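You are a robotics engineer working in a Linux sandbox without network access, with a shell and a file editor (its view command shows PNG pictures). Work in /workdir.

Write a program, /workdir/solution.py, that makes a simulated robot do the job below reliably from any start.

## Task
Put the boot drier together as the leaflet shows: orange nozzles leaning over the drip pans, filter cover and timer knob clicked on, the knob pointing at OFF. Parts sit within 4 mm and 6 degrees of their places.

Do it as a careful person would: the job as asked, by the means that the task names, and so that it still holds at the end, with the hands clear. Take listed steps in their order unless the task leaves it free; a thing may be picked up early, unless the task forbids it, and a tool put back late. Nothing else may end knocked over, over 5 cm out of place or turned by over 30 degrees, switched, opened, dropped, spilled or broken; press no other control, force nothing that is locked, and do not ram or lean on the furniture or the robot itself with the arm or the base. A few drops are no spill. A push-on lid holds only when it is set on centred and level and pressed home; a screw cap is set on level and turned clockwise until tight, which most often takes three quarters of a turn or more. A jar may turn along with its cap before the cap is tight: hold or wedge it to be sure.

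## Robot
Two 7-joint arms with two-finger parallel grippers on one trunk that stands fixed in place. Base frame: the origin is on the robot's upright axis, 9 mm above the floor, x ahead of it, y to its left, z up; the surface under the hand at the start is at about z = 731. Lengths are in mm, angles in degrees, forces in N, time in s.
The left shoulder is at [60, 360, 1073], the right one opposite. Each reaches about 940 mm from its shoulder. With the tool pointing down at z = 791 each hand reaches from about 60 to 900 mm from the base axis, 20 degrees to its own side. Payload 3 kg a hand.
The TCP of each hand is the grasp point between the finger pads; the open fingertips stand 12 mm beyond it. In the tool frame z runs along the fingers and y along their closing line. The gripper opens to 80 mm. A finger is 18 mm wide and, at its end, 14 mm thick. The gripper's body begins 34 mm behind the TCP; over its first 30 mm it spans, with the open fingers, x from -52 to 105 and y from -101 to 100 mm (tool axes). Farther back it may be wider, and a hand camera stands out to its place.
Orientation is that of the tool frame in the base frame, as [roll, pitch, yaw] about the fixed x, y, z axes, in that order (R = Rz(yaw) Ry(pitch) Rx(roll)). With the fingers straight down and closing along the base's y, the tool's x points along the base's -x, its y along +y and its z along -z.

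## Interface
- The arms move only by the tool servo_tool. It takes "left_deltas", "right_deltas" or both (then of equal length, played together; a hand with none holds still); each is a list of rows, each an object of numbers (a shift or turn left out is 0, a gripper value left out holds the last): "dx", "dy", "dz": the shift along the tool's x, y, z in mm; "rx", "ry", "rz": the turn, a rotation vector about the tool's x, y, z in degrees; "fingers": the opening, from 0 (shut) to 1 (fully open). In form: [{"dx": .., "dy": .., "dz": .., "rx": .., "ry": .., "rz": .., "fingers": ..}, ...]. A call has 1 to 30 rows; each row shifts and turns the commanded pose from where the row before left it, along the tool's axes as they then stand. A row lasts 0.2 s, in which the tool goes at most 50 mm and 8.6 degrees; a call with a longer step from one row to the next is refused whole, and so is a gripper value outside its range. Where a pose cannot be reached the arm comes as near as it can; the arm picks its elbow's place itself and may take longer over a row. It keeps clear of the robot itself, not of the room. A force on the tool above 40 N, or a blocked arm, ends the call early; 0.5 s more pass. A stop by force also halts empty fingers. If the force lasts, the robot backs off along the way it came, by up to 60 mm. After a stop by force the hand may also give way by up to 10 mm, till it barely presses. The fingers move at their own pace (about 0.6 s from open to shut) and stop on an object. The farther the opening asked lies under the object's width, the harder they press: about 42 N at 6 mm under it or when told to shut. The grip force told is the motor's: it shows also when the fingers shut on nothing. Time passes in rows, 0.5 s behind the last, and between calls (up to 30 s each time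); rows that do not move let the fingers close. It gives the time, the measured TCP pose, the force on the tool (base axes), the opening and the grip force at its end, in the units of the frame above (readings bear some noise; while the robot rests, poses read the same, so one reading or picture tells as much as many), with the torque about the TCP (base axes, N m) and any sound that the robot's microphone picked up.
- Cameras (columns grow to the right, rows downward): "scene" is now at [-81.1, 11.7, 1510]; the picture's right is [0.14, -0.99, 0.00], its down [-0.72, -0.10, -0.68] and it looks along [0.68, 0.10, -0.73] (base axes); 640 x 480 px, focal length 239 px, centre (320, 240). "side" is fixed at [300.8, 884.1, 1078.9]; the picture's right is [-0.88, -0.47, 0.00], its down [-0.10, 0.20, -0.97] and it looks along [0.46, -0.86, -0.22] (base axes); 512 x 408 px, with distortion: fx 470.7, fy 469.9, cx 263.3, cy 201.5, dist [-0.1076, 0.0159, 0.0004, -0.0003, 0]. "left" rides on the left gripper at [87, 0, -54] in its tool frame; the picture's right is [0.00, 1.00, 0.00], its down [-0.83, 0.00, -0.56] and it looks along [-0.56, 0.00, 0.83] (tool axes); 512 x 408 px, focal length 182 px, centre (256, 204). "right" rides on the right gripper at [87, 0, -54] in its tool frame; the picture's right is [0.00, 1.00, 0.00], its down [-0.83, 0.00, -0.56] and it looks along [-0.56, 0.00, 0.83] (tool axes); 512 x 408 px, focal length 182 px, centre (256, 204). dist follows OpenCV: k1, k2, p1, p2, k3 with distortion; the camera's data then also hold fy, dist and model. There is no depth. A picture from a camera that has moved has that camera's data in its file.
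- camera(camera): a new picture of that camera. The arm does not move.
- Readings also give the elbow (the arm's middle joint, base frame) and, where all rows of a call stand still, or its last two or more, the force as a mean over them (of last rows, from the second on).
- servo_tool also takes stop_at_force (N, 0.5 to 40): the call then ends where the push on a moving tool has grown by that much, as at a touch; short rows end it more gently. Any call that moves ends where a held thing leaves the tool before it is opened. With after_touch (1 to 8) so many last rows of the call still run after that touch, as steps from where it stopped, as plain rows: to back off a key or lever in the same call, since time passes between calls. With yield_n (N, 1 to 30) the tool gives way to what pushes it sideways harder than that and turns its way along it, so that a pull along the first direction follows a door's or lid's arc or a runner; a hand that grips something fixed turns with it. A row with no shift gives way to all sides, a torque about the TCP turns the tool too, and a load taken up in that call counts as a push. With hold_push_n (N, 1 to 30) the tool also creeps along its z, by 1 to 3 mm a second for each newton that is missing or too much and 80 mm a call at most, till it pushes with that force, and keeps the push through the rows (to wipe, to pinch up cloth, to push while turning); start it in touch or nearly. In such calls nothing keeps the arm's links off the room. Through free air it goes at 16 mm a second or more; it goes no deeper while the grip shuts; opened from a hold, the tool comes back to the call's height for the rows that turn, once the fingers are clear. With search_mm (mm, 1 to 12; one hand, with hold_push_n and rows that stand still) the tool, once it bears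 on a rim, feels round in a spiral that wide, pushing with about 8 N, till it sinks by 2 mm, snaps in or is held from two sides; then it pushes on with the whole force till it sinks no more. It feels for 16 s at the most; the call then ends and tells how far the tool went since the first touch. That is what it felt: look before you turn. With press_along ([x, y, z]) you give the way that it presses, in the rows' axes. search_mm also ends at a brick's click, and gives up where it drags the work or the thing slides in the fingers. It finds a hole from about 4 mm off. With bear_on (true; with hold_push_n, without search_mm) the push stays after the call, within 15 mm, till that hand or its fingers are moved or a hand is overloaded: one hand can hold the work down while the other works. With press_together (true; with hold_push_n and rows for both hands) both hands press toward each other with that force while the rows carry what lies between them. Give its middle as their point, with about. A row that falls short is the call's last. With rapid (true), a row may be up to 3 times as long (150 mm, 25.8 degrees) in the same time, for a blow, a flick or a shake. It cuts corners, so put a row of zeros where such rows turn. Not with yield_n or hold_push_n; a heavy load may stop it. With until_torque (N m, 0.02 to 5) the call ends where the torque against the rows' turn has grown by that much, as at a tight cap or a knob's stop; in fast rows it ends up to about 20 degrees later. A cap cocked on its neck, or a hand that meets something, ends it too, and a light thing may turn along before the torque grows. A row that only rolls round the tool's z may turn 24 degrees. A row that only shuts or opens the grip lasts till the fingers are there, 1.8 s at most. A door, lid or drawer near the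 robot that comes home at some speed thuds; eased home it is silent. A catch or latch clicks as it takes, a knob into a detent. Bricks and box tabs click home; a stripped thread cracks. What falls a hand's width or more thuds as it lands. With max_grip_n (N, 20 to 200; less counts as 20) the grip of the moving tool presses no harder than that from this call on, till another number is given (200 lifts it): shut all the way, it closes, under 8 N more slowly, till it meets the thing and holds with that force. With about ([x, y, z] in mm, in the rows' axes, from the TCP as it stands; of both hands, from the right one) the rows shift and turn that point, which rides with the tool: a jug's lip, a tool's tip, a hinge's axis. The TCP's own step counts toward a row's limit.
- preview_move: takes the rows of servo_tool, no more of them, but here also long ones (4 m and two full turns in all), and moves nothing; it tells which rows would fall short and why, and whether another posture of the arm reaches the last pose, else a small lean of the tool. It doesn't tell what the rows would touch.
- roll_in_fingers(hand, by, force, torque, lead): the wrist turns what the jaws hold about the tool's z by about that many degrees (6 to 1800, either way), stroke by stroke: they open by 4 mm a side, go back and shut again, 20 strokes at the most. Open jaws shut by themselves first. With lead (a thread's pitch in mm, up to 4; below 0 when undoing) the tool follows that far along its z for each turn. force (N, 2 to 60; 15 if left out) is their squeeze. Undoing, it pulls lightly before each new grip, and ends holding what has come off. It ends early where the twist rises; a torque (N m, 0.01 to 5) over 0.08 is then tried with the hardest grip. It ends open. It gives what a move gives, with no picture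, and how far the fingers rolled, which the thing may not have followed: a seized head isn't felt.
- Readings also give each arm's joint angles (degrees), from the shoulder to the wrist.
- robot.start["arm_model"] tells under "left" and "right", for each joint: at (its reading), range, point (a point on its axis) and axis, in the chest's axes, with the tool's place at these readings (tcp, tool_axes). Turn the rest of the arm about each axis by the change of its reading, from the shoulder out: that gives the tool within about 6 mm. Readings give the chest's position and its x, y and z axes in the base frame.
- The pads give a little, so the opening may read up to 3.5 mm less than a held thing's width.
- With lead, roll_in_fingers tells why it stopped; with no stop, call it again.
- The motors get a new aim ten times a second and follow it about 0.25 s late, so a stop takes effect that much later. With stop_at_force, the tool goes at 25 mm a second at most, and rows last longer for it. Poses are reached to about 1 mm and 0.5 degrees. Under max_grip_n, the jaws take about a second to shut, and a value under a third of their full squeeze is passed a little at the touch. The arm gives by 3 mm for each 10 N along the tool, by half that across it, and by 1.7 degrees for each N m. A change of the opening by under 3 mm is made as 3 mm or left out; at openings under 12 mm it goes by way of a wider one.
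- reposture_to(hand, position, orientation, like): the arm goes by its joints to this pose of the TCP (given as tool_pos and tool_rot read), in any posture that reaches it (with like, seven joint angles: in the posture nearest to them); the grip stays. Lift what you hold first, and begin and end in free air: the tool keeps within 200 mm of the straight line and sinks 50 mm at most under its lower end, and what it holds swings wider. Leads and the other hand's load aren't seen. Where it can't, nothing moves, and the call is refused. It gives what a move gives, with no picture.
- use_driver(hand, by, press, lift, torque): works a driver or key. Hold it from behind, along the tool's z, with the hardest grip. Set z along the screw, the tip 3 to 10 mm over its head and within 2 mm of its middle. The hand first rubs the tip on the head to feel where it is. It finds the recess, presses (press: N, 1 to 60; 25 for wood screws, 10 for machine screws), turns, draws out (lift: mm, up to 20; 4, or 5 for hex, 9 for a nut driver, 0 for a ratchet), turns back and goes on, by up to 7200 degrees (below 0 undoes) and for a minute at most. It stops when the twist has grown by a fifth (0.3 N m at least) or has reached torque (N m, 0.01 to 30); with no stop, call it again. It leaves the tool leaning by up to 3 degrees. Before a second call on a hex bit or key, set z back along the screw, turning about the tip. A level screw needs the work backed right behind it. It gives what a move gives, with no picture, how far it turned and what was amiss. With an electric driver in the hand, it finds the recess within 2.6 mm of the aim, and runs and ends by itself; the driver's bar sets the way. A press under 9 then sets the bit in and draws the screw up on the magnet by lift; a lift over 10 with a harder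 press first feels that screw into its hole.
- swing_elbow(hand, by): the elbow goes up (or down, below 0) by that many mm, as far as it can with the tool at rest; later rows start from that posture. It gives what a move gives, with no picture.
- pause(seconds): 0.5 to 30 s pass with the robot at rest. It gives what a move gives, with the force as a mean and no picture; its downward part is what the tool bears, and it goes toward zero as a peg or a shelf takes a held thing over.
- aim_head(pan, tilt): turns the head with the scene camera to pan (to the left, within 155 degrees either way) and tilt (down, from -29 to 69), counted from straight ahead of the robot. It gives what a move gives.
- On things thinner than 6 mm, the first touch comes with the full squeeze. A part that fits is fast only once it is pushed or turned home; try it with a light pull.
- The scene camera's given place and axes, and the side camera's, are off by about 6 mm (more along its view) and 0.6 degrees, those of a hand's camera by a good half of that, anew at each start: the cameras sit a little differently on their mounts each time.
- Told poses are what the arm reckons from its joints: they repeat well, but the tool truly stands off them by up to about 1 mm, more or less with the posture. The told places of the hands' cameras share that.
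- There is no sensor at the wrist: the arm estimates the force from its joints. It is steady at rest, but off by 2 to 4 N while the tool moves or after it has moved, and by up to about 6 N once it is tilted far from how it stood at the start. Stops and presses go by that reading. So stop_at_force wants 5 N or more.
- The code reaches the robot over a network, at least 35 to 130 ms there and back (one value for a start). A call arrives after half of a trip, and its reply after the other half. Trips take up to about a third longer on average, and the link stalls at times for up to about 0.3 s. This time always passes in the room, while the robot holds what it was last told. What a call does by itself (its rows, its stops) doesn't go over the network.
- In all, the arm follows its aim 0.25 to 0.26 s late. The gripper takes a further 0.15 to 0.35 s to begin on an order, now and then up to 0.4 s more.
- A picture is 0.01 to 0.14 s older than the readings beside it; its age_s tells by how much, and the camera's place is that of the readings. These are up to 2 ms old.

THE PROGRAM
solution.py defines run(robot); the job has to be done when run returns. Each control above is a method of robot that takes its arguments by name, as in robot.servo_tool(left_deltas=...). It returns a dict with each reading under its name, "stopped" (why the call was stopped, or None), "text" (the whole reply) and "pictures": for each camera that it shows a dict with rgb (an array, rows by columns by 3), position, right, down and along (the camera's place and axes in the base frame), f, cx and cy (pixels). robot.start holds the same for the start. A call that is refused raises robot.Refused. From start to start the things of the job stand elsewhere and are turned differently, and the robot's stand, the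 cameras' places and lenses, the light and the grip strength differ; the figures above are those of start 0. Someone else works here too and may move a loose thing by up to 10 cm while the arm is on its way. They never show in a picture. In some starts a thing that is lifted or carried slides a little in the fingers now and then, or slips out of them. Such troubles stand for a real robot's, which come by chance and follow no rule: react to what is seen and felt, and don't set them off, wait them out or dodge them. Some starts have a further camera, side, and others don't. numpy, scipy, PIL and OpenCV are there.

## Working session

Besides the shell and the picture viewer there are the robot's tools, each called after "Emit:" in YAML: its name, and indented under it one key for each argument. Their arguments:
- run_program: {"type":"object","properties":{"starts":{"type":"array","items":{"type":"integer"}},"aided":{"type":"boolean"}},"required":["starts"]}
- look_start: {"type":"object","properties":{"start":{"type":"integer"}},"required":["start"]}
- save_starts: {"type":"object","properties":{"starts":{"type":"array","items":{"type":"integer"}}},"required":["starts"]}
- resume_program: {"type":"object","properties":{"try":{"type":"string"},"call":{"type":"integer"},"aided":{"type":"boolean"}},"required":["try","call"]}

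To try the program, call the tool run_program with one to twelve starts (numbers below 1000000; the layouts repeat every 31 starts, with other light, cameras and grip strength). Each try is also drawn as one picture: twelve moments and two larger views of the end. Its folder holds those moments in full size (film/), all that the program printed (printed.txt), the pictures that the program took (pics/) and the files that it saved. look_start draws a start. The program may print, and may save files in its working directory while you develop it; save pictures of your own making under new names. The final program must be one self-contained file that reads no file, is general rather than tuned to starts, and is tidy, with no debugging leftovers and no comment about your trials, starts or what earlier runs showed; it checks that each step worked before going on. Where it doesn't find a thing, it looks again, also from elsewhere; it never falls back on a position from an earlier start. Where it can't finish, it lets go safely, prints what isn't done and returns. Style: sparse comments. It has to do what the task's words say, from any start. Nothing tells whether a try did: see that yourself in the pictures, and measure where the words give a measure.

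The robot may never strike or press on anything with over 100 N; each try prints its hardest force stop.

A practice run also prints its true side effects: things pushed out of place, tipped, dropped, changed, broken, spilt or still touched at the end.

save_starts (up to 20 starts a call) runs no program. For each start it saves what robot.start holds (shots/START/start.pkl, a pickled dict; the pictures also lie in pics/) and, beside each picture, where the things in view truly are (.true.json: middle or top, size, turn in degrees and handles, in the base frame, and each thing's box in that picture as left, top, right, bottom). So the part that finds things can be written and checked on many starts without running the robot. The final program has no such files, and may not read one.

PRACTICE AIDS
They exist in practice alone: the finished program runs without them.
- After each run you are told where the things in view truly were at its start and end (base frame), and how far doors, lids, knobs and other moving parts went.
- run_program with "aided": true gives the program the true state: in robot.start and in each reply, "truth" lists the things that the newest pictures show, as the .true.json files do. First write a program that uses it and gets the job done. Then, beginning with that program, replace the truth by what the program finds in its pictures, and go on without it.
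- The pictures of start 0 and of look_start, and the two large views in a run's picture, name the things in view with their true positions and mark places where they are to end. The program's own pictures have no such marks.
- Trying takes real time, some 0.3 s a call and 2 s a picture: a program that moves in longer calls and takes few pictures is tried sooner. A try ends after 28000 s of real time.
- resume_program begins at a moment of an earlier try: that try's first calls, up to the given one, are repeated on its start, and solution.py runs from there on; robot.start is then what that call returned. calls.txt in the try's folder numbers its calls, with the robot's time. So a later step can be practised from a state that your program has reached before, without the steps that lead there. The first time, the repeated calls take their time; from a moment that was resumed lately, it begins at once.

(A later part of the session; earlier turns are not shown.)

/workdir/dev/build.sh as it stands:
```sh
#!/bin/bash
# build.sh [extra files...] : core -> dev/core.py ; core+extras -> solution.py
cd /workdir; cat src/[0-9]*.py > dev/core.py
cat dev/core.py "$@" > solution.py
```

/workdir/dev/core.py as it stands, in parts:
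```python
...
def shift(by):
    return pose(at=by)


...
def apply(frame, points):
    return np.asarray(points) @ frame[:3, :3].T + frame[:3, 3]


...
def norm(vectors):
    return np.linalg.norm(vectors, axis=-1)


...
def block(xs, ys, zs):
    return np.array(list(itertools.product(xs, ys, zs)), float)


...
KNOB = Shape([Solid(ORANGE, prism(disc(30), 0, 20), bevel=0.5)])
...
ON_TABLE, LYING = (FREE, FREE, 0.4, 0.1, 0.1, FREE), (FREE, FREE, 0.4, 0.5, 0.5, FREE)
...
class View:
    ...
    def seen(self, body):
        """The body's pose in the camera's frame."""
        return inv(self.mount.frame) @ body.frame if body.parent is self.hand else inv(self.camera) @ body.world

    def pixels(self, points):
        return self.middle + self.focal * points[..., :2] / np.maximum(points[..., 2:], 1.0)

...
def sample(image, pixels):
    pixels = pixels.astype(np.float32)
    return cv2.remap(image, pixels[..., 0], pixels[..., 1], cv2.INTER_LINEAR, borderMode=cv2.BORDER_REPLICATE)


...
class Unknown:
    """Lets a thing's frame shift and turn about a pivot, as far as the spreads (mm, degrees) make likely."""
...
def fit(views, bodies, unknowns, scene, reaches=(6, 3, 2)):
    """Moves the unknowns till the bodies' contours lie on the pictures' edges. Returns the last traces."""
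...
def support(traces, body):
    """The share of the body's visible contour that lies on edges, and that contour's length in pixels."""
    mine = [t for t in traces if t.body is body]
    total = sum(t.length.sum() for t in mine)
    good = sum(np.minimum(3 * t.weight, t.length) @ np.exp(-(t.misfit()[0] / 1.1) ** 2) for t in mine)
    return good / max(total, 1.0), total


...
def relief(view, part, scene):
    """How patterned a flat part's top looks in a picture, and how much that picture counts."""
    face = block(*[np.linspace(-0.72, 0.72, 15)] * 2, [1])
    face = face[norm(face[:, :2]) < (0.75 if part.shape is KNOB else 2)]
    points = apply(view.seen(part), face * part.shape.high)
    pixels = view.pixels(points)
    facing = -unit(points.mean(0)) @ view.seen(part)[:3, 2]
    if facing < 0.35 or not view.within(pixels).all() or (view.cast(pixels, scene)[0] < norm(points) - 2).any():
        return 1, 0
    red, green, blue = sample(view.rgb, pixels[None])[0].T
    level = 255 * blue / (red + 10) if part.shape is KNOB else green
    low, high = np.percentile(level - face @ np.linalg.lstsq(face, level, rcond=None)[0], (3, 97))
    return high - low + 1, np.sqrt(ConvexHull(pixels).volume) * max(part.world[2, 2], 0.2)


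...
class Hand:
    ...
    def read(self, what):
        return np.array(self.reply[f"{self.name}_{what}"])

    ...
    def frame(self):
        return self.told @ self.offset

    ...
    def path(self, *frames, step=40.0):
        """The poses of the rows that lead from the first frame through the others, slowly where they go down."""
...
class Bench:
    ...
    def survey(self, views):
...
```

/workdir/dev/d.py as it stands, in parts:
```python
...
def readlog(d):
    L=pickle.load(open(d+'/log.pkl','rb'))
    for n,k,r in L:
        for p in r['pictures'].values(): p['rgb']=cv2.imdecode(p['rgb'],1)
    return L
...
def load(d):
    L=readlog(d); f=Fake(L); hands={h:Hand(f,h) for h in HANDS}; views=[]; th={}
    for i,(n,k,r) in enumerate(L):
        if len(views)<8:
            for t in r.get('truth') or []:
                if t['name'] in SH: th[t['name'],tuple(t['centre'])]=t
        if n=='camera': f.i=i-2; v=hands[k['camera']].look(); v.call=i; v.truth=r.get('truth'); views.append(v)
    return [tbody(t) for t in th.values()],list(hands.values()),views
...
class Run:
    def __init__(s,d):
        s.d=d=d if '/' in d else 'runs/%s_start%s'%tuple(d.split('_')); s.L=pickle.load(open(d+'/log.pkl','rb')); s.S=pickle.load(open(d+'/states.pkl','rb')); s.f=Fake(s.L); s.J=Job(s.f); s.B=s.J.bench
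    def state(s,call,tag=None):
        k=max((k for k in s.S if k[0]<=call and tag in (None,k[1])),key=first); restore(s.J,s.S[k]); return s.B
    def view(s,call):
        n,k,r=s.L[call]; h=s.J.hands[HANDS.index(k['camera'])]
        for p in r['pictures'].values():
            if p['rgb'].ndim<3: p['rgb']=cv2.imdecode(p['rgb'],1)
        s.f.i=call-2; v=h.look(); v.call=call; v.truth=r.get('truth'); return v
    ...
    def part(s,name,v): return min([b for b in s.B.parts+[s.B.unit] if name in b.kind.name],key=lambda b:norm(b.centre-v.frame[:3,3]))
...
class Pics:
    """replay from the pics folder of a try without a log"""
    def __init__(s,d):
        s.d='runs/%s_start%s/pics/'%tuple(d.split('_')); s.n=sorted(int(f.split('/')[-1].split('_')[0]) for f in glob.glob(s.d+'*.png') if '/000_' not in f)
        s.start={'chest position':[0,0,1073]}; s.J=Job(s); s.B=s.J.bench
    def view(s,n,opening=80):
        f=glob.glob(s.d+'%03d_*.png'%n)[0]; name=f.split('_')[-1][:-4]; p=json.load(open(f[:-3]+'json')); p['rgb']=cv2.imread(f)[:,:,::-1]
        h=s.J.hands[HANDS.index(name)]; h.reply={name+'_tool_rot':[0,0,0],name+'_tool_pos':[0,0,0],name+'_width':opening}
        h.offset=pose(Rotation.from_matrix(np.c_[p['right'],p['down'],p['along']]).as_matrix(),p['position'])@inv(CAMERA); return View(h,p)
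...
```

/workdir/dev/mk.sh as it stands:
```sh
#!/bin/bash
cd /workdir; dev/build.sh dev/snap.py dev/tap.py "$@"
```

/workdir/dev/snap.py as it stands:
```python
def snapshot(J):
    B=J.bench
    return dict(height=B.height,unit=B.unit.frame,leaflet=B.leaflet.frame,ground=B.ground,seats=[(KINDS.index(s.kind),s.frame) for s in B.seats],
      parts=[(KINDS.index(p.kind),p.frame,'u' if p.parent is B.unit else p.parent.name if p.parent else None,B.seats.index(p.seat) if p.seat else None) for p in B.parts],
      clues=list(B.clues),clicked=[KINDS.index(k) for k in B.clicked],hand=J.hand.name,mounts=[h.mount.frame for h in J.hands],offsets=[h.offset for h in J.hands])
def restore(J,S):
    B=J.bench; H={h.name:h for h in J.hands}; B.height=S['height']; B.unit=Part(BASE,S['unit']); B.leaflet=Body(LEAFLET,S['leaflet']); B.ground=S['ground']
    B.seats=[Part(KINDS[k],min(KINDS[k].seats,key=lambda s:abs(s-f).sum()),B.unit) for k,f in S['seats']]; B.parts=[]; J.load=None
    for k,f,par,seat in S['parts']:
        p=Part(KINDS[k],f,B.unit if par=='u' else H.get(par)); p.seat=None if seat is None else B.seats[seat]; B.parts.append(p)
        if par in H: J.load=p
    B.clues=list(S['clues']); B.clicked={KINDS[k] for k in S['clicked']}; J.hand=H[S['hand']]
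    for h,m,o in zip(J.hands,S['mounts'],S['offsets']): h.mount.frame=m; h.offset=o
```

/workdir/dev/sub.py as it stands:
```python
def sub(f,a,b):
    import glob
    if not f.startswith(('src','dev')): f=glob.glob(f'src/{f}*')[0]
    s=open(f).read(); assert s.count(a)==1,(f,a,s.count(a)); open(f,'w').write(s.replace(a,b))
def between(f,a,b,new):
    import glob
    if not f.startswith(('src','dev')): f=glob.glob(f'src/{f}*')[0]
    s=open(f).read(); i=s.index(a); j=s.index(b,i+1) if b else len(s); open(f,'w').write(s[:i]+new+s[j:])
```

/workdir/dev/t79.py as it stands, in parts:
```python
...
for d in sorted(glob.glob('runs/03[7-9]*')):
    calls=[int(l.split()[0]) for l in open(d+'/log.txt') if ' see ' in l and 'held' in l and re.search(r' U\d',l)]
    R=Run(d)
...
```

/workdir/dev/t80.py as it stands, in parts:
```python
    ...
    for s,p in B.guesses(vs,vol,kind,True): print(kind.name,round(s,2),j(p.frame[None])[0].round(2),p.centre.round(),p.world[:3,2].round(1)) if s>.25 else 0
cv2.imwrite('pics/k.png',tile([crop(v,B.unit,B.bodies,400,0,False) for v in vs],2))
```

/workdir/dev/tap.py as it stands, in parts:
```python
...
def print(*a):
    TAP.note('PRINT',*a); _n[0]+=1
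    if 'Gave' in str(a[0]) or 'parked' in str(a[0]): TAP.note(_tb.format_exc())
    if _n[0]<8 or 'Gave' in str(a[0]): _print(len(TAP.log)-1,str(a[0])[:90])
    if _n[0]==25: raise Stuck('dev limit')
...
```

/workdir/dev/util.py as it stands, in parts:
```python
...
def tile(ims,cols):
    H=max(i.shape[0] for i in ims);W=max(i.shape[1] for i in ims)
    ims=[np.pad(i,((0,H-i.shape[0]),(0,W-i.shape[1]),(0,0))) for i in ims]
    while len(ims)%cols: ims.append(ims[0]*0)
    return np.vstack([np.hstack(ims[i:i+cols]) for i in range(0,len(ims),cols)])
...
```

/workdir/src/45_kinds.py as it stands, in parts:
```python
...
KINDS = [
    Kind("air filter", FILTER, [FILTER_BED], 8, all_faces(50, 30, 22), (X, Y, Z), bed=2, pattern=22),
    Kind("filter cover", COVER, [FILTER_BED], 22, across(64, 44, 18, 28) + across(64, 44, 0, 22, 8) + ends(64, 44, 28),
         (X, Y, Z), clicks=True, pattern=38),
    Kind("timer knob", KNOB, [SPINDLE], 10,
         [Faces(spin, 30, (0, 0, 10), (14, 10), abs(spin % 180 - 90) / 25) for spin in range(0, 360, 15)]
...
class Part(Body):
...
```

Emit:
run_program:
  starts: [512,513,514,515,516,517,518,519,520,521,522,523]

```text
start 512: the program ran to its end; ended at 973 s after 522 calls; force stops 0; side effects: none; picture: runs/044_start512/film.png
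truly, at the start (base frame, mm): drier unit middle [752.0, 51.0, 778.0], turned -87.0 degrees; boot duct middle [407.0, 237.0, 791.0], turned -4.0 degrees; boot nozzle middle [906.0, 213.0, 788.0], turned -128.0 degrees; glove duct middle [487.0, 224.0, 771.0], turned -5.0 degrees; glove paddle middle [560.0, 426.0, 789.0], turned 31.0 degrees; drip pan middle [616.0, 270.0, 752.0], turned 31.0 degrees; boot duct middle [608.0, -143.0, 791.0], turned 18.0 degrees; boot nozzle middle [691.0, -312.0, 788.0], turned 31.0 degrees; glove duct middle [476.0, 10.0, 771.0], turned 133.0 degrees; glove paddle middle [780.0, -186.0, 789.0], turned 140.0 degrees; drip pan middle [428.0, -70.0, 752.0], turned 26.0 degrees; air filter middle [587.0, 119.0, 754.0], turned -7.0 degrees; cedar block middle [472.0, 84.0, 756.0], turned -51.0 degrees; filter cover middle [610.0, 40.0, 757.0], turned 54.0 degrees; timer knob middle [487.0, -216.0, 753.0], turned -99.0 degrees; leaflet middle [985.0, -148.0, 876.0], turned -84.0 degrees
truly, at the end (base frame, mm): drier unit middle [751.0, 51.0, 778.0], turned -87.0 degrees; boot duct middle [793.0, 163.0, 843.0], turned 93.0 degrees; boot nozzle middle [780.0, 162.0, 918.0], turned -87.0 degrees; glove duct middle [803.0, 92.0, 823.0], turned 93.0 degrees; glove paddle middle [803.0, 92.0, 881.0], turned 93.0 degrees; drip pan middle [720.0, -57.0, 805.0], turned 93.0 degrees; boot duct middle [805.0, -56.0, 843.0], turned 93.0 degrees; boot nozzle middle [791.0, -56.0, 918.0], turned -87.0 degrees; glove duct middle [808.0, 16.0, 823.0], turned -87.0 degrees; glove paddle middle [808.0, 16.0, 881.0], turned 93.0 degrees; drip pan middle [708.0, 154.0, 805.0], turned 93.0 degrees; air filter middle [708.0, 79.0, 807.0], turned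 -87.0 degrees; cedar block middle [759.0, 51.0, 809.0], turned 66.0 degrees; filter cover middle [708.0, 79.0, 810.0], turned 93.0 degrees; timer knob middle [708.0, 9.0, 806.0], turned -88.0 degrees; splash guard middle [674.0, -877.0, 754.0], turned -86.0 degrees
the boot duct left the fingers
the boot duct isn't where it was
the boot duct left the fingers

start 513: the program ran to its end; ended at 743 s after 440 calls; force stops 0; side effects: none; picture: runs/044_start513/film.png
truly, at the start (base frame, mm): drier unit middle [689.0, 422.0, 777.0], turned -79.0 degrees; boot duct middle [870.0, 591.0, 789.0], turned 176.0 degrees; boot nozzle middle [590.0, 682.0, 786.0], turned 180.0 degrees; glove duct middle [522.0, 276.0, 769.0], turned 141.0 degrees; glove paddle middle [390.0, 416.0, 787.0], turned 143.0 degrees; drip pan middle [394.0, 583.0, 750.0], turned -156.0 degrees; boot duct middle [898.0, 150.0, 789.0], turned -100.0 degrees; boot nozzle middle [787.0, 217.0, 786.0], turned -8.0 degrees; glove duct middle [707.0, 190.0, 769.0], turned 109.0 degrees; glove paddle middle [850.0, 352.0, 787.0], turned 159.0 degrees; drip pan middle [614.0, 186.0, 750.0], turned 92.0 degrees; air filter middle [508.0, 580.0, 752.0], turned 65.0 degrees; cedar block middle [662.0, 39.0, 754.0], turned 145.0 degrees; filter cover middle [538.0, 447.0, 756.0], turned 168.0 degrees; timer knob middle [458.0, 172.0, 751.0], turned -2.0 degrees
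truly, at the end (base frame, mm): drier unit middle [689.0, 422.0, 777.0], turned -79.0 degrees; boot duct middle [715.0, 539.0, 842.0], turned 101.0 degrees; boot nozzle middle [702.0, 536.0, 916.0], turned -79.0 degrees; glove duct middle [736.0, 470.0, 822.0], turned 101.0 degrees; glove paddle middle [749.0, 395.0, 879.0], turned -79.0 degrees; drip pan middle [632.0, 518.0, 803.0], turned 101.0 degrees; boot duct middle [757.0, 323.0, 842.0], turned -79.0 degrees; boot nozzle middle [744.0, 320.0, 916.0], turned -79.0 degrees; glove duct middle [750.0, 395.0, 822.0], turned 101.0 degrees; glove paddle middle [736.0, 469.0, 879.0], turned 101.0 degrees; drip pan middle [673.0, 312.0, 803.0], turned -79.0 degrees; air filter middle [642.0, 444.0, 808.0], turned -80.0 degrees; cedar block middle [697.0, 424.0, 807.0], turned 179.0 degrees; filter cover middle [643.0, 444.0, 809.0], turned 101.0 degrees; timer knob middle [652.0, 374.0, 805.0], turned -79.0 degrees; pot stand middle [804.0, -666.0, 777.0], turned -79.0 degrees

start 514: the program ran to its end; ended at 6459 s after 2731 calls; force stops 1, the hardest at 40 N; side effects: none; picture: runs/044_start514/film.png
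truly, at the start (base frame, mm): drier unit middle [818.0, -42.0, 777.0], turned -177.0 degrees; boot duct middle [579.0, 103.0, 789.0], turned 110.0 degrees; boot nozzle middle [749.0, 148.0, 787.0], turned -96.0 degrees; glove duct middle [662.0, 257.0, 769.0], turned 9.0 degrees; glove paddle middle [667.0, 329.0, 788.0], turned -29.0 degrees; drip pan middle [469.0, 113.0, 751.0], turned 46.0 degrees; boot duct middle [424.0, -299.0, 789.0], turned -75.0 degrees; boot nozzle middle [694.0, -388.0, 787.0], turned 128.0 degrees; glove duct middle [491.0, -160.0, 769.0], turned 173.0 degrees; glove paddle middle [484.0, -358.0, 788.0], turned 107.0 degrees; drip pan middle [597.0, -242.0, 751.0], turned -145.0 degrees; air filter middle [487.0, -91.0, 753.0], turned -139.0 degrees; cedar block middle [768.0, -207.0, 755.0], turned -40.0 degrees; filter cover middle [576.0, -116.0, 756.0], turned -13.0 degrees; timer knob middle [618.0, -388.0, 752.0], turned -91.0 degrees
truly, at the end (base frame, mm): drier unit middle [731.0, -39.0, 777.0], turned 177.0 degrees; boot duct middle [838.0, -93.0, 842.0], turned -3.0 degrees; boot nozzle middle [619.0, -67.0, 917.0], turned 177.0 degrees; glove duct middle [690.0, -90.0, 822.0], turned 177.0 degrees; glove paddle middle [690.0, -90.0, 880.0], turned 177.0 degrees; drip pan middle [629.0, 4.0, 804.0], turned 177.0 degrees; boot duct middle [618.0, -81.0, 842.0], turned -3.0 degrees; boot nozzle middle [840.0, -80.0, 917.0], turned 177.0 degrees; glove duct middle [766.0, -95.0, 822.0], turned 177.0 degrees; glove paddle middle [766.0, -95.0, 880.0], turned 177.0 degrees; drip pan middle [839.0, -7.0, 804.0], turned -3.0 degrees; air filter middle [763.0, 1.0, 807.0], turned -2.0 degrees; cedar block middle [731.0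, -47.0, 808.0], turned 19.0 degrees; filter cover middle [763.0, 1.0, 809.0], turned 177.0 degrees; timer knob middle [694.0, 9.0, 805.0], turned 177.0 degrees; splash guard middle [550.0, -984.0, 753.0], turned -93.0 degrees
the air filter isn't where it was
the filter cover left the fingers
the filter cover left the fingers
the timer knob left the fingers
the timer knob doesn't go in
the timer knob doesn't go in
the timer knob doesn't go in
the timer knob doesn't go in
the timer knob doesn't go in
the timer knob doesn't go in
the timer knob left the fingers
the timer knob doesn't go in
the timer knob is held across its corners
the timer knob left the fingers
the timer knob doesn't go in
the timer knob left the fingers
the timer knob left the fingers
the timer knob doesn't go in
the timer knob doesn't go in
the timer knob doesn't go in
the timer knob doesn't go in
the timer knob doesn't go in
the timer knob doesn't go in
the timer knob doesn't go in
the timer knob doesn't go in
the timer knob doesn't go in
the timer knob doesn't go in
the timer knob left the fingers
the timer knob doesn't go in
the timer knob doesn't go in
the timer knob doesn't go in
the timer knob doesn't go in
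the timer knob doesn't go in
the timer knob left the fingers
the timer knob doesn't go in
the timer knob doesn't go in
the timer knob left the fingers
the timer knob doesn't go in
the timer knob doesn't go in
the timer knob doesn't go in
the timer knob doesn't go in
the timer knob doesn't go in
the timer knob left the fingers
the timer knob left the fingers
the glove duct left the fingers
the glove duct left the fingers

start 515: the program ran to its end; ended at 931 s after 513 calls; force stops 0; side effects: none; picture: runs/044_start515/film.png
truly, at the start (base frame, mm): drier unit middle [718.0, 128.0, 783.0], turned -93.0 degrees; boot duct middle [767.0, 325.0, 795.0], turned -57.0 degrees; boot nozzle middle [786.0, 409.0, 793.0], turned -4.0 degrees; glove duct middle [877.0, 311.0, 775.0], turned 45.0 degrees; glove paddle middle [505.0, 244.0, 794.0], turned 165.0 degrees; drip pan middle [460.0, 358.0, 757.0], turned -32.0 degrees; boot duct middle [658.0, -148.0, 795.0], turned -103.0 degrees; boot nozzle middle [748.0, -155.0, 793.0], turned 94.0 degrees; glove duct middle [873.0, 72.0, 775.0], turned 52.0 degrees; glove paddle middle [662.0, -272.0, 794.0], turned 70.0 degrees; drip pan middle [557.0, -31.0, 757.0], turned 125.0 degrees; air filter middle [567.0, 171.0, 759.0], turned -50.0 degrees; cedar block middle [426.0, -192.0, 761.0], turned -128.0 degrees; filter cover middle [562.0, 58.0, 762.0], turned -96.0 degrees; timer knob middle [530.0, -115.0, 758.0], turned -84.0 degrees
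truly, at the end (base frame, mm): drier unit middle [718.0, 128.0, 783.0], turned -93.0 degrees; boot duct middle [773.0, 236.0, 848.0], turned -93.0 degrees; boot nozzle middle [759.0, 236.0, 923.0], turned -93.0 degrees; glove duct middle [770.0, 87.0, 828.0], turned 87.0 degrees; glove paddle middle [774.0, 162.0, 886.0], turned 86.0 degrees; drip pan middle [686.0, 236.0, 810.0], turned -94.0 degrees; boot duct middle [760.0, 16.0, 848.0], turned -94.0 degrees; boot nozzle middle [747.0, 17.0, 923.0], turned -93.0 degrees; glove duct middle [774.0, 163.0, 828.0], turned -93.0 degrees; glove paddle middle [770.0, 87.0, 886.0], turned -93.0 degrees; drip pan middle [674.0, 26.0, 810.0], turned 87.0 degrees; air filter middle [678.0, 161.0, 813.0], turned 86.0 degrees; cedar block middle [726.0, 128.0, 814.0], turned 141.0 degrees; filter cover middle [678.0, 161.0, 815.0], turned -93.0 degrees; timer knob middle [670.0, 91.0, 811.0], turned -94.0 degrees; splash guard middle [570.0, -835.0, 759.0], turned -94.0 degrees
things have changed round the timer knob
the glove duct is held across its corners
the glove duct left the fingers

start 516: the program ran to its end; ended at 701 s after 393 calls; force stops 0; side effects: none; picture: runs/044_start516/film.png
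truly, at the start (base frame, mm): drier unit middle [668.0, 86.0, 771.0], turned -83.0 degrees; boot duct middle [841.0, 382.0, 783.0], turned 106.0 degrees; boot nozzle middle [630.0, 493.0, 780.0], turned 179.0 degrees; glove duct middle [471.0, 256.0, 763.0], turned -51.0 degrees; glove paddle middle [623.0, 372.0, 781.0], turned 39.0 degrees; drip pan middle [544.0, 301.0, 744.0], turned 93.0 degrees; boot duct middle [843.0, 178.0, 783.0], turned 153.0 degrees; boot nozzle middle [630.0, -141.0, 780.0], turned -74.0 degrees; glove duct middle [515.0, 27.0, 763.0], turned 102.0 degrees; glove paddle middle [689.0, -328.0, 781.0], turned -29.0 degrees; drip pan middle [492.0, -56.0, 744.0], turned -13.0 degrees; air filter middle [627.0, 292.0, 746.0], turned -64.0 degrees; cedar block middle [767.0, -109.0, 748.0], turned -77.0 degrees; filter cover middle [445.0, 156.0, 749.0], turned 20.0 degrees; timer knob middle [538.0, -206.0, 745.0], turned -110.0 degrees
truly, at the end (base frame, mm): drier unit middle [668.0, 86.0, 771.0], turned -83.0 degrees; boot duct middle [728.0, -18.0, 836.0], turned 96.0 degrees; boot nozzle middle [689.0, 199.0, 910.0], turned -84.0 degrees; glove duct middle [717.0, 130.0, 816.0], turned -83.0 degrees; glove paddle middle [717.0, 129.0, 873.0], turned 97.0 degrees; drip pan middle [619.0, 186.0, 797.0], turned 97.0 degrees; boot duct middle [703.0, 201.0, 836.0], turned 97.0 degrees; boot nozzle middle [714.0, -19.0, 910.0], turned -84.0 degrees; glove duct middle [726.0, 54.0, 816.0], turned -83.0 degrees; glove paddle middle [726.0, 54.0, 873.0], turned -83.0 degrees; drip pan middle [642.0, -23.0, 797.0], turned 96.0 degrees; cedar block middle [676.0, 87.0, 801.0], turned 143.0 degrees; filter cover middle [623.0, 111.0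, 802.0], turned 97.0 degrees; timer knob middle [627.0, 41.0, 798.0], turned -84.0 degrees; splash guard middle [669.0, -818.0, 746.0], turned -86.0 degrees; pot stand middle [661.0, -979.0, 770.0], turned -86.0 degrees
the timer knob isn't where it was

start 517: the program ran to its end; ended at 911 s after 498 calls; force stops 0; side effects: none; picture: runs/044_start517/film.png
truly, at the start (base frame, mm): drier unit middle [721.0, 23.0, 769.0], turned -96.0 degrees; boot duct middle [627.0, 360.0, 781.0], turned -117.0 degrees; boot nozzle middle [826.0, 255.0, 779.0], turned -112.0 degrees; glove duct middle [556.0, 316.0, 761.0], turned -127.0 degrees; glove paddle middle [906.0, 178.0, 780.0], turned 76.0 degrees; drip pan middle [707.0, 317.0, 743.0], turned 43.0 degrees; boot duct middle [852.0, -311.0, 781.0], turned -124.0 degrees; boot nozzle middle [742.0, -258.0, 779.0], turned -161.0 degrees; glove duct middle [839.0, -111.0, 761.0], turned -7.0 degrees; glove paddle middle [670.0, -305.0, 780.0], turned -99.0 degrees; drip pan middle [660.0, -196.0, 743.0], turned -20.0 degrees; air filter middle [572.0, 155.0, 745.0], turned -107.0 degrees; cedar block middle [450.0, -213.0, 747.0], turned 47.0 degrees; filter cover middle [547.0, -12.0, 748.0], turned 144.0 degrees; timer knob middle [556.0, -106.0, 744.0], turned 31.0 degrees
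truly, at the end (base frame, mm): drier unit middle [721.0, 23.0, 769.0], turned -96.0 degrees; boot duct middle [781.0, 127.0, 834.0], turned -96.0 degrees; boot nozzle middle [767.0, 129.0, 909.0], turned -96.0 degrees; glove duct middle [778.0, 55.0, 814.0], turned 84.0 degrees; glove paddle middle [778.0, 55.0, 872.0], turned 84.0 degrees; drip pan middle [694.0, 131.0, 796.0], turned -96.0 degrees; boot duct middle [757.0, -92.0, 834.0], turned 84.0 degrees; boot nozzle middle [744.0, -91.0, 909.0], turned -96.0 degrees; glove duct middle [770.0, -21.0, 814.0], turned 84.0 degrees; glove paddle middle [770.0, -21.0, 872.0], turned -96.0 degrees; drip pan middle [671.0, -78.0, 796.0], turned -96.0 degrees; air filter middle [682.0, 57.0, 799.0], turned -96.0 degrees; cedar block middle [729.0, 22.0, 800.0], turned -57.0 degrees; filter cover middle [682.0, 57.0, 801.0], turned -96.0 degrees; timer knob middle [671.0, -12.0, 797.0], turned -97.0 degrees; splash guard middle [526.0, -864.0, 745.0], turned -99.0 degrees
the filter cover isn't where it was
the boot duct left the fingers

start 518: the program ran to its end; ended at 685 s after 380 calls; force stops 0; side effects: none; picture: runs/044_start518/film.png
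truly, at the start (base frame, mm): drier unit middle [694.0, 85.0, 770.0], turned -89.0 degrees; boot duct middle [628.0, 316.0, 782.0], turned -76.0 degrees; boot nozzle middle [827.0, 335.0, 780.0], turned -128.0 degrees; glove duct middle [838.0, 119.0, 762.0], turned 129.0 degrees; glove paddle middle [691.0, 415.0, 781.0], turned 26.0 degrees; drip pan middle [526.0, 272.0, 744.0], turned -135.0 degrees; boot duct middle [617.0, -135.0, 782.0], turned -74.0 degrees; boot nozzle middle [726.0, -306.0, 780.0], turned 16.0 degrees; glove duct middle [434.0, -79.0, 762.0], turned -118.0 degrees; glove paddle middle [526.0, -164.0, 781.0], turned -115.0 degrees; drip pan middle [807.0, -142.0, 744.0], turned -23.0 degrees; air filter middle [473.0, 176.0, 746.0], turned 87.0 degrees; cedar block middle [396.0, -192.0, 748.0], turned -115.0 degrees; filter cover middle [507.0, 32.0, 749.0], turned -128.0 degrees; timer knob middle [565.0, -259.0, 745.0], turned -2.0 degrees
truly, at the end (base frame, mm): drier unit middle [694.0, 85.0, 770.0], turned -89.0 degrees; boot duct middle [740.0, 196.0, 835.0], turned 91.0 degrees; boot nozzle middle [727.0, 195.0, 910.0], turned -89.0 degrees; glove duct middle [749.0, 48.0, 815.0], turned 91.0 degrees; glove paddle middle [748.0, 124.0, 873.0], turned -90.0 degrees; drip pan middle [654.0, 190.0, 797.0], turned 91.0 degrees; boot duct middle [743.0, -24.0, 835.0], turned -90.0 degrees; boot nozzle middle [730.0, -24.0, 910.0], turned -90.0 degrees; glove duct middle [748.0, 124.0, 815.0], turned -90.0 degrees; glove paddle middle [748.0, 48.0, 873.0], turned -89.0 degrees; drip pan middle [657.0, -21.0, 797.0], turned 91.0 degrees; air filter middle [652.0, 114.0, 801.0], turned -89.0 degrees; cedar block middle [702.0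, 85.0, 801.0], turned 49.0 degrees; filter cover middle [651.0, 114.0, 802.0], turned -89.0 degrees; timer knob middle [648.0, 44.0, 798.0], turned -89.0 degrees; splash guard middle [547.0, -861.0, 746.0], turned -95.0 degrees

start 519: the program ran to its end; ended at 710 s after 384 calls; force stops 0; side effects: none; picture: runs/044_start519/film.png
truly, at the start (base frame, mm): drier unit middle [762.0, -34.0, 783.0], turned -77.0 degrees; boot duct middle [864.0, 167.0, 795.0], turned 27.0 degrees; boot nozzle middle [837.0, 271.0, 792.0], turned -73.0 degrees; glove duct middle [746.0, 374.0, 775.0], turned -49.0 degrees; glove paddle middle [748.0, 208.0, 793.0], turned 96.0 degrees; drip pan middle [551.0, 171.0, 756.0], turned 122.0 degrees; boot duct middle [828.0, -394.0, 795.0], turned 15.0 degrees; boot nozzle middle [764.0, -248.0, 792.0], turned -14.0 degrees; glove duct middle [553.0, -230.0, 775.0], turned -45.0 degrees; glove paddle middle [585.0, -365.0, 793.0], turned -70.0 degrees; drip pan middle [648.0, -262.0, 756.0], turned -180.0 degrees; air filter middle [571.0, 4.0, 758.0], turned -89.0 degrees; cedar block middle [645.0, -144.0, 760.0], turned 101.0 degrees; filter cover middle [531.0, -124.0, 761.0], turned 146.0 degrees; timer knob middle [692.0, -381.0, 757.0], turned -17.0 degrees
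truly, at the end (base frame, mm): drier unit middle [762.0, -34.0, 783.0], turned -77.0 degrees; boot duct middle [784.0, 84.0, 848.0], turned -77.0 degrees; boot nozzle middle [772.0, 81.0, 922.0], turned -77.0 degrees; glove duct middle [807.0, 15.0, 828.0], turned 103.0 degrees; glove paddle middle [807.0, 16.0, 885.0], turned 103.0 degrees; drip pan middle [702.0, 60.0, 809.0], turned 103.0 degrees; boot duct middle [834.0, -131.0, 848.0], turned 103.0 degrees; boot nozzle middle [821.0, -133.0, 922.0], turned -77.0 degrees; glove duct middle [824.0, -59.0, 828.0], turned 103.0 degrees; glove paddle middle [824.0, -59.0, 885.0], turned 103.0 degrees; drip pan middle [749.0, -146.0, 809.0], turned -77.0 degrees; air filter middle [715.0, -14.0, 812.0], turned -77.0 degrees; cedar block middle [770.0, -33.0, 813.0], turned -73.0 degrees; filter cover middle [715.0, -14.0, 814.0], turned 103.0 degrees; timer knob middle [727.0, -84.0, 810.0], turned -78.0 degrees

start 520: the program ran to its end; ended at 707 s after 390 calls; force stops 0; side effects: none; picture: runs/044_start520/film.png
truly, at the start (base frame, mm): drier unit middle [740.0, -65.0, 769.0], turned -82.0 degrees; boot duct middle [736.0, 204.0, 781.0], turned -121.0 degrees; boot nozzle middle [628.0, 245.0, 778.0], turned -22.0 degrees; glove duct middle [836.0, 305.0, 761.0], turned 102.0 degrees; glove paddle middle [807.0, 141.0, 779.0], turned -63.0 degrees; drip pan middle [500.0, 117.0, 742.0], turned -173.0 degrees; boot duct middle [741.0, -256.0, 781.0], turned 127.0 degrees; boot nozzle middle [852.0, -397.0, 778.0], turned -98.0 degrees; glove duct middle [656.0, -257.0, 761.0], turned 33.0 degrees; glove paddle middle [875.0, -139.0, 779.0], turned -165.0 degrees; drip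 pan middle [541.0, -175.0, 742.0], turned 27.0 degrees; air filter middle [585.0, 101.0, 744.0], turned 155.0 degrees; cedar block middle [732.0, -357.0, 746.0], turned -5.0 degrees; filter cover middle [580.0, -68.0, 747.0], turned 143.0 degrees; timer knob middle [542.0, -278.0, 743.0], turned 44.0 degrees
truly, at the end (base frame, mm): drier unit middle [740.0, -65.0, 769.0], turned -82.0 degrees; boot duct middle [771.0, 51.0, 834.0], turned -82.0 degrees; boot nozzle middle [757.0, 49.0, 908.0], turned -82.0 degrees; glove duct middle [787.0, -19.0, 814.0], turned 99.0 degrees; glove paddle middle [788.0, -19.0, 871.0], turned -82.0 degrees; drip pan middle [687.0, 34.0, 795.0], turned -82.0 degrees; boot duct middle [803.0, -166.0, 834.0], turned -82.0 degrees; boot nozzle middle [790.0, -168.0, 908.0], turned -82.0 degrees; glove duct middle [799.0, -95.0, 814.0], turned 99.0 degrees; glove paddle middle [799.0, -94.0, 871.0], turned -81.0 degrees; drip pan middle [718.0, -175.0, 795.0], turned 99.0 degrees; air filter middle [694.0, -42.0, 799.0], turned 98.0 degrees; cedar block middle [747.0, -64.0, 799.0], turned 77.0 degrees; filter cover middle [694.0, -41.0, 800.0], turned 98.0 degrees; timer knob middle [700.0, -111.0, 796.0], turned -79.0 degrees
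things have changed round the timer knob

start 521: the program ran to its end; ended at 836 s after 423 calls; force stops 0; side effects: none; picture: runs/044_start521/film.png
truly, at the start (base frame, mm): drier unit middle [703.0, 42.0, 768.0], turned -85.0 degrees; boot duct middle [442.0, 112.0, 780.0], turned -167.0 degrees; boot nozzle middle [806.0, 344.0, 777.0], turned -4.0 degrees; glove duct middle [735.0, 232.0, 760.0], turned -14.0 degrees; glove paddle middle [524.0, 286.0, 778.0], turned -49.0 degrees; drip pan middle [604.0, 233.0, 741.0], turned -83.0 degrees; boot duct middle [447.0, -41.0, 780.0], turned -6.0 degrees; boot nozzle middle [650.0, -325.0, 777.0], turned -97.0 degrees; glove duct middle [556.0, -288.0, 760.0], turned -50.0 degrees; glove paddle middle [681.0, -227.0, 778.0], turned -115.0 degrees; drip pan middle [545.0, -174.0, 741.0], turned -105.0 degrees; air filter middle [561.0, 105.0, 743.0], turned -92.0 degrees; cedar block middle [404.0, -199.0, 745.0], turned 177.0 degrees; filter cover middle [532.0, -38.0, 746.0], turned 158.0 degrees; timer knob middle [657.0, -159.0, 742.0], turned 94.0 degrees; leaflet middle [928.0, -136.0, 865.0], turned -89.0 degrees
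truly, at the end (base frame, mm): drier unit middle [703.0, 43.0, 768.0], turned -85.0 degrees; boot duct middle [741.0, 156.0, 833.0], turned -85.0 degrees; boot nozzle middle [727.0, 155.0, 907.0], turned -85.0 degrees; glove duct middle [760.0, 9.0, 813.0], turned 95.0 degrees; glove paddle middle [753.0, 84.0, 870.0], turned -85.0 degrees; drip pan middle [656.0, 144.0, 794.0], turned -84.0 degrees; boot duct middle [760.0, -62.0, 833.0], turned -85.0 degrees; boot nozzle middle [746.0, -63.0, 907.0], turned -85.0 degrees; glove duct middle [753.0, 85.0, 813.0], turned -85.0 degrees; glove paddle middle [759.0, 9.0, 870.0], turned -85.0 degrees; drip pan middle [674.0, -66.0, 794.0], turned -85.0 degrees; air filter middle [658.0, 68.0, 797.0], turned 95.0 degrees; cedar block middle [711.0, 44.0, 798.0], turned -77.0 degrees; filter cover middle [658.0, 69.0, 799.0], turned -84.0 degrees; timer knob middle [660.0, -1.0, 795.0], turned -83.0 degrees; splash guard middle [605.0, -897.0, 743.0], turned -88.0 degrees
the air filter isn't where it was

start 522: the program ran to its end; ended at 723 s after 389 calls; force stops 0; side effects: none; picture: runs/044_start522/film.png
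truly, at the start (base frame, mm): drier unit middle [717.0, 116.0, 767.0], turned -97.0 degrees; boot duct middle [864.0, 96.0, 780.0], turned -4.0 degrees; boot nozzle middle [772.0, 360.0, 777.0], turned 16.0 degrees; glove duct middle [894.0, 303.0, 760.0], turned 43.0 degrees; glove paddle middle [711.0, 331.0, 778.0], turned -98.0 degrees; drip pan middle [548.0, 320.0, 741.0], turned 24.0 degrees; boot duct middle [659.0, -77.0, 780.0], turned 103.0 degrees; boot nozzle middle [701.0, -197.0, 777.0], turned -106.0 degrees; glove duct middle [572.0, 35.0, 760.0], turned 110.0 degrees; glove paddle middle [702.0, -322.0, 778.0], turned 72.0 degrees; drip pan middle [574.0, -98.0, 741.0], turned -84.0 degrees; air filter middle [536.0, 163.0, 743.0], turned -32.0 degrees; cedar block middle [449.0, 47.0, 745.0], turned 95.0 degrees; filter cover middle [565.0, 99.0, 746.0], turned 175.0 degrees; timer knob middle [561.0, -241.0, 742.0], turned 79.0 degrees; leaflet middle [975.0, -250.0, 865.0], turned -100.0 degrees
truly, at the end (base frame, mm): drier unit middle [717.0, 116.0, 767.0], turned -97.0 degrees; boot duct middle [778.0, 219.0, 832.0], turned -97.0 degrees; boot nozzle middle [765.0, 221.0, 907.0], turned -97.0 degrees; glove duct middle [775.0, 147.0, 812.0], turned -97.0 degrees; glove paddle middle [775.0, 146.0, 870.0], turned -97.0 degrees; drip pan middle [692.0, 225.0, 794.0], turned 83.0 degrees; boot duct middle [751.0, 1.0, 832.0], turned 83.0 degrees; boot nozzle middle [737.0, 3.0, 907.0], turned -97.0 degrees; glove duct middle [766.0, 72.0, 812.0], turned -97.0 degrees; glove paddle middle [766.0, 72.0, 870.0], turned 83.0 degrees; drip pan middle [667.0, 16.0, 794.0], turned -97.0 degrees; air filter middle [679.0, 150.0, 796.0], turned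 -97.0 degrees; cedar block middle [725.0, 115.0, 798.0], turned 73.0 degrees; filter cover middle [679.0, 151.0, 799.0], turned -97.0 degrees; timer knob middle [666.0, 82.0, 795.0], turned -96.0 degrees; splash guard middle [565.0, -822.0, 743.0], turned -95.0 degrees

start 523: the program ran to its end; ended at 923 s after 487 calls; force stops 0; side effects: none; picture: runs/044_start523/film.png
truly, at the start (base frame, mm): drier unit middle [705.0, 111.0, 784.0], turned -95.0 degrees; boot duct middle [495.0, 303.0, 796.0], turned -159.0 degrees; boot nozzle middle [719.0, 395.0, 793.0], turned 87.0 degrees; glove duct middle [761.0, 324.0, 776.0], turned -29.0 degrees; glove paddle middle [677.0, 476.0, 794.0], turned -1.0 degrees; drip pan middle [602.0, 391.0, 757.0], turned -173.0 degrees; boot duct middle [725.0, -95.0, 796.0], turned 124.0 degrees; boot nozzle middle [620.0, -109.0, 793.0], turned 3.0 degrees; glove duct middle [861.0, 237.0, 776.0], turned -17.0 degrees; glove paddle middle [500.0, 93.0, 794.0], turned -5.0 degrees; drip pan middle [548.0, -13.0, 757.0], turned -178.0 degrees; air filter middle [545.0, 197.0, 759.0], turned -62.0 degrees; cedar block middle [605.0, -219.0, 761.0], turned 25.0 degrees; filter cover middle [464.0, 171.0, 762.0], turned 94.0 degrees; timer knob middle [465.0, -55.0, 758.0], turned -164.0 degrees; leaflet middle [963.0, -136.0, 881.0], turned -89.0 degrees
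truly, at the end (base frame, mm): drier unit middle [705.0, 111.0, 784.0], turned -95.0 degrees; boot duct middle [763.0, 216.0, 849.0], turned -96.0 degrees; boot nozzle middle [749.0, 217.0, 923.0], turned -96.0 degrees; glove duct middle [755.0, 68.0, 829.0], turned -95.0 degrees; glove paddle middle [762.0, 144.0, 886.0], turned -95.0 degrees; drip pan middle [676.0, 220.0, 810.0], turned 85.0 degrees; boot duct middle [743.0, -3.0, 849.0], turned 86.0 degrees; boot nozzle middle [730.0, -1.0, 923.0], turned -94.0 degrees; glove duct middle [762.0, 144.0, 829.0], turned -95.0 degrees; glove paddle middle [755.0, 68.0, 886.0], turned 84.0 degrees; drip pan middle [657.0, 10.0, 810.0], turned 85.0 degrees; air filter middle [666.0, 145.0, 814.0], turned -95.0 degrees; cedar block middle [712.0, 111.0, 814.0], turned -107.0 degrees; filter cover middle [666.0, 145.0, 815.0], turned 85.0 degrees; timer knob middle [655.0, 75.0, 811.0], turned -96.0 degrees; splash guard middle [520.0, -785.0, 759.0], turned -98.0 degrees
the cedar block isn't where it was
the drip pan left the fingers
the glove duct left the fingers
```

```bash
cd /workdir && export OMP_NUM_THREADS=1 && cat > dev/t83.py <<'E'
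from d import *
P=Pics(sys.argv[1]); a,b=int(sys.argv[2]),int(sys.argv[3]); ims=[]
for n in P.n:
    if a<=n<=b:
        v=P.view(n)
        if v.frame[2,3]>900: continue
        im=np.clip(v.rgb[::-1,::-1,::-1],0,255).astype(np.uint8)[60:240,166:346].copy(); cv2.putText(im,str(n),(3,175),0,0.5,(0,0,255),1); ims.append(im)
print(len(ims)); cv2.imwrite('pics/k.png',tile(ims[:35],7))
E
python dev/t83.py 044_514 230 470
```

```text
21
```

View /workdir/pics/k.png

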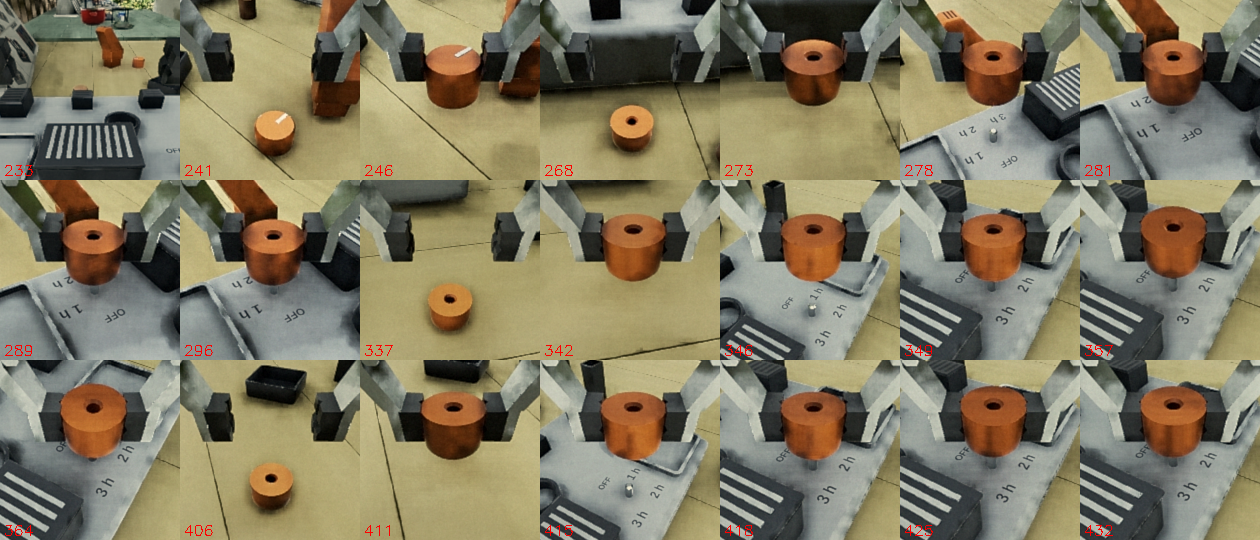

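```bash
cd /workdir && export OMP_NUM_THREADS=1 && sed -n 62,67p src/45_kinds.py | cut -c1-130; grep -h "WAYUP kn" runs/*/log.txt | grep -E "\[1[0-9][0-9]\]" | wc -l; grep -l -E "WAYUP kn.*\[1[0-9][0-9]\]" runs/*/log.txt | cut -c6-17 | xargs; cat > dev/t84.py <<'E'
from d import *
import os
face=block(*[np.linspace(-0.72,0.72,15)]*2,[1]); face=face[norm(face[:,:2])<0.75]; S=[]
def add(v,k,scene,up,tag):
    p,w=relief(v,k,scene)
    if w: S.append((up,w,p,sample(v.rgb,v.pixels(apply(v.seen(k),face*KNOB.high))[None])[0],tag))
KN=KINDS[2]
ds=[d for d in sorted(glob.glob('runs/0[2-4]*')) if os.path.exists(d+'/states.pkl') and os.path.exists(d+'/log.pkl')]
for d in ds:
    T=open(d+'/log.txt').read()
    if 'WAYUP kn' not in T and d<'runs/037': continue
    try: R=Run(d); R.state(60)
    except Exception: continue
    for i,(n,kw,r) in enumerate(R.L):
        t=[t for t in r.get('truth') or [] if t['name']=='timer knob']
        if n!='camera' or not t or 5<t[0]['tilt']<175 or t[0]['centre'][2]>R.B.height+16: continue
        if norm(np.subtract(t[0]['centre'],list(r['pictures'].values())[0]['position']))>330: continue
        v=R.view(i); k=Part(KN,shift(np.subtract(t[0]['centre'],KNOB.centre)))
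        if support(fit([v],[k],[Unknown(k,ON_TABLE)],[k],(4,2)),k)[0]>.6: add(v,k,[k],t[0]['tilt']<90,d[5:]+':%d'%i)
P=Pics('044_514'); P.B.survey([P.view(n) for n in P.n[:8]])
for n in P.n:
    if 250<n<600:
        v=P.view(n,42)
        if not 40<v.frame[2,3]-P.B.height<75: continue
        best=[]
        for by in block((-8,0,8),(-8,0,8),[0]):
            k=Part(KN,shift(np.r_[v.frame[:2,3],P.B.height]+by)); best.append((support(fit([v],[k],[Unknown(k,ON_TABLE)],[k],(8,4,2)),k)[0],k))
        s,k=max(best,key=first)
        if s>.6: add(v,k,[k],False,'514:%d'%n)
pickle.dump((face,S),open('dev/knobs.pkl','wb')); print(len(S),sum(s[0] for s in S))
E
time python dev/t84.py
```

```text
    Kind("air filter", FILTER, [FILTER_BED], 8, all_faces(50, 30, 22), (X, Y, Z), bed=2, pattern=22),
    Kind("filter cover", COVER, [FILTER_BED], 22, across(64, 44, 18, 28) + across(64, 44, 0, 22, 8) + ends(64, 44, 28),
         (X, Y, Z), clicks=True, pattern=38),
    Kind("timer knob", KNOB, [SPINDLE], 10,
         [Faces(spin, 30, (0, 0, 10), (14, 10), abs(spin % 180 - 90) / 25) for spin in range(0, 360, 15)]
         + ends(24, 24, 20), (X, Z), spins=1, clicks=True, pattern=45),
0

147 143
real	0m18.809s
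user	0m16.703s
sys	0m1.752s
```

```bash
cd /workdir && export OMP_NUM_THREADS=1 && sed -i 's/if 250<n<600:/if 250<n<2400:/' dev/t84.py && python dev/t84.py && cat > dev/t85.py <<'E'
from d import *
face,S=pickle.load(open('dev/knobs.pkl','rb'))
def m(rgb,mode):
    red,green,blue=rgb.T
    level=[255*blue/(red+10),255*blue/(np.maximum(red,np.median(red))+10)][mode>0]
    low,high=np.percentile(level-face@np.linalg.lstsq(face,level,rcond=None)[0],(50 if mode==2 else 3,97)); return high-low+1
for mode in range(3):
    for up in (True,False):
        a=np.array([m(s[3],mode) for s in S if s[0]==up]); print(mode,up,np.percentile(a,[0,2,10,50,90,100]).round() if up else a.round().astype(int).tolist())
E
python dev/t85.py
```

```text
179 143
0 True [ 46.  59.  80. 110. 138. 162.]
0 False [83, 96, 99, 97, 93, 98, 96, 83, 95, 89, 122, 84, 95, 94, 98, 96, 84, 81, 102, 91, 80, 72, 100, 80, 103, 90, 99, 78, 82, 83, 88, 88, 94, 80, 110, 83]
1 True [ 48.  61.  82. 111. 138. 163.]
1 False [83, 94, 99, 96, 93, 98, 100, 82, 94, 89, 122, 85, 99, 94, 99, 98, 89, 80, 102, 92, 82, 80, 100, 80, 103, 89, 103, 87, 81, 84, 88, 88, 94, 84, 111, 84]
2 True [ 31.  43.  60.  89. 112. 139.]
2 False [8, 10, 7, 9, 9, 8, 7, 9, 8, 9, 98, 8, 8, 10, 11, 7, 6, 7, 8, 7, 9, 8, 7, 7, 7, 5, 5, 8, 8, 10, 10, 9, 5, 6, 88, 68]
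```

```bash
cd /workdir && export OMP_NUM_THREADS=1 && for k in fi co pa; do echo $k $(grep -h "WAYUP $k" runs/*/log.txt | grep -E "\[.*1[78][0-9].*\]" | awk '{print ($5<0)?"down":"up"}' | sort | uniq -c); done; cat dev/x_flip.py | cut -c1-220; cat > /tmp/e.py <<'E'
import sys; sys.path.insert(0,'dev')
from sub import sub
sub('35','''    level = 255 * blue / (red + 10) if part.shape is KNOB else green
    low, high = np.percentile(level - face @ np.linalg.lstsq(face, level, rcond=None)[0], (3, 97))
''','''    level, span = (255 * blue / (red + 10), (50, 97)) if part.shape is KNOB else (green, (3, 97))
    low, high = np.percentile(level - face @ np.linalg.lstsq(face, level, rcond=None)[0], span)
''')
sub('45','clicks=True, pattern=45','clicks=True, pattern=20')
E
python /tmp/e.py; dev/mk.sh; cat >> dev/t85.py <<'E'
def m3(rgb):
    red,green,blue=rgb.T; level=255*blue/(red+10); low,high=np.percentile(level-face@np.linalg.lstsq(face,level,rcond=None)[0],(50,97)); return high-low+1
print(np.sort([m3(s[3]) for s in S if s[0]])[:5].round(),[(s[4],round(m3(s[3]))) for s in S if not s[0] and m3(s[3])>12])
P=Pics('044_514'); cv2.imwrite('pics/k.png',np.hstack([np.clip(P.view(int(s[4][4:])).rgb[::-1,::-1,::-1],0,255).astype(np.uint8)[100:240,186:326] for s in S if not s[0] and m3(s[3])>20]))
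E
python dev/t85.py | tail -1
```

```text
fi
co 2 down 30 up
pa 2 up
_survey=Bench.survey; _init=Job.__init__
def __init__(j,r):
    global JOB; JOB=j; _init(j,r)
Job.__init__=__init__
def survey(B,views):
    _survey(B,views); J=JOB
    for k in KINDS:
        if not k.pattern: continue
        p=min([p for p in B.parts if p.kind is k],key=lambda p:p.centre[0]); TAP.note('FLIP',k.name)
        try:
            for stance in (k.stances[-2],k.stances[-1]):
                P=J.planner; spots=P.spots(p,()); T=lambda sts:[P.stop(Part(k,shift(s)@turn(a*Z)@st),[p]) for s in spots for a in range(0,360,30) for st in sts]
                for _ in range(3):
                    goals=T([stance]); c=first_carry(P.stop(p,[p]),T(k.stances),goals); J.carry_out(c)
                    if any(c.target is g.place for g in goals): break
                B.lose(p); old=B.parts[:]; J.find_missing(); p=[q for q in B.parts if q.kind is k and q not in old][0]
        except (Trouble,Stuck,IndexError) as t: TAP.note('T',repr(t)); J.let_go(); J.find_missing()
Bench.survey=survey
[32. 33. 40. 42. 47.] [('514:890', 97), ('514:2342', 87), ('514:2362', 66)]
```

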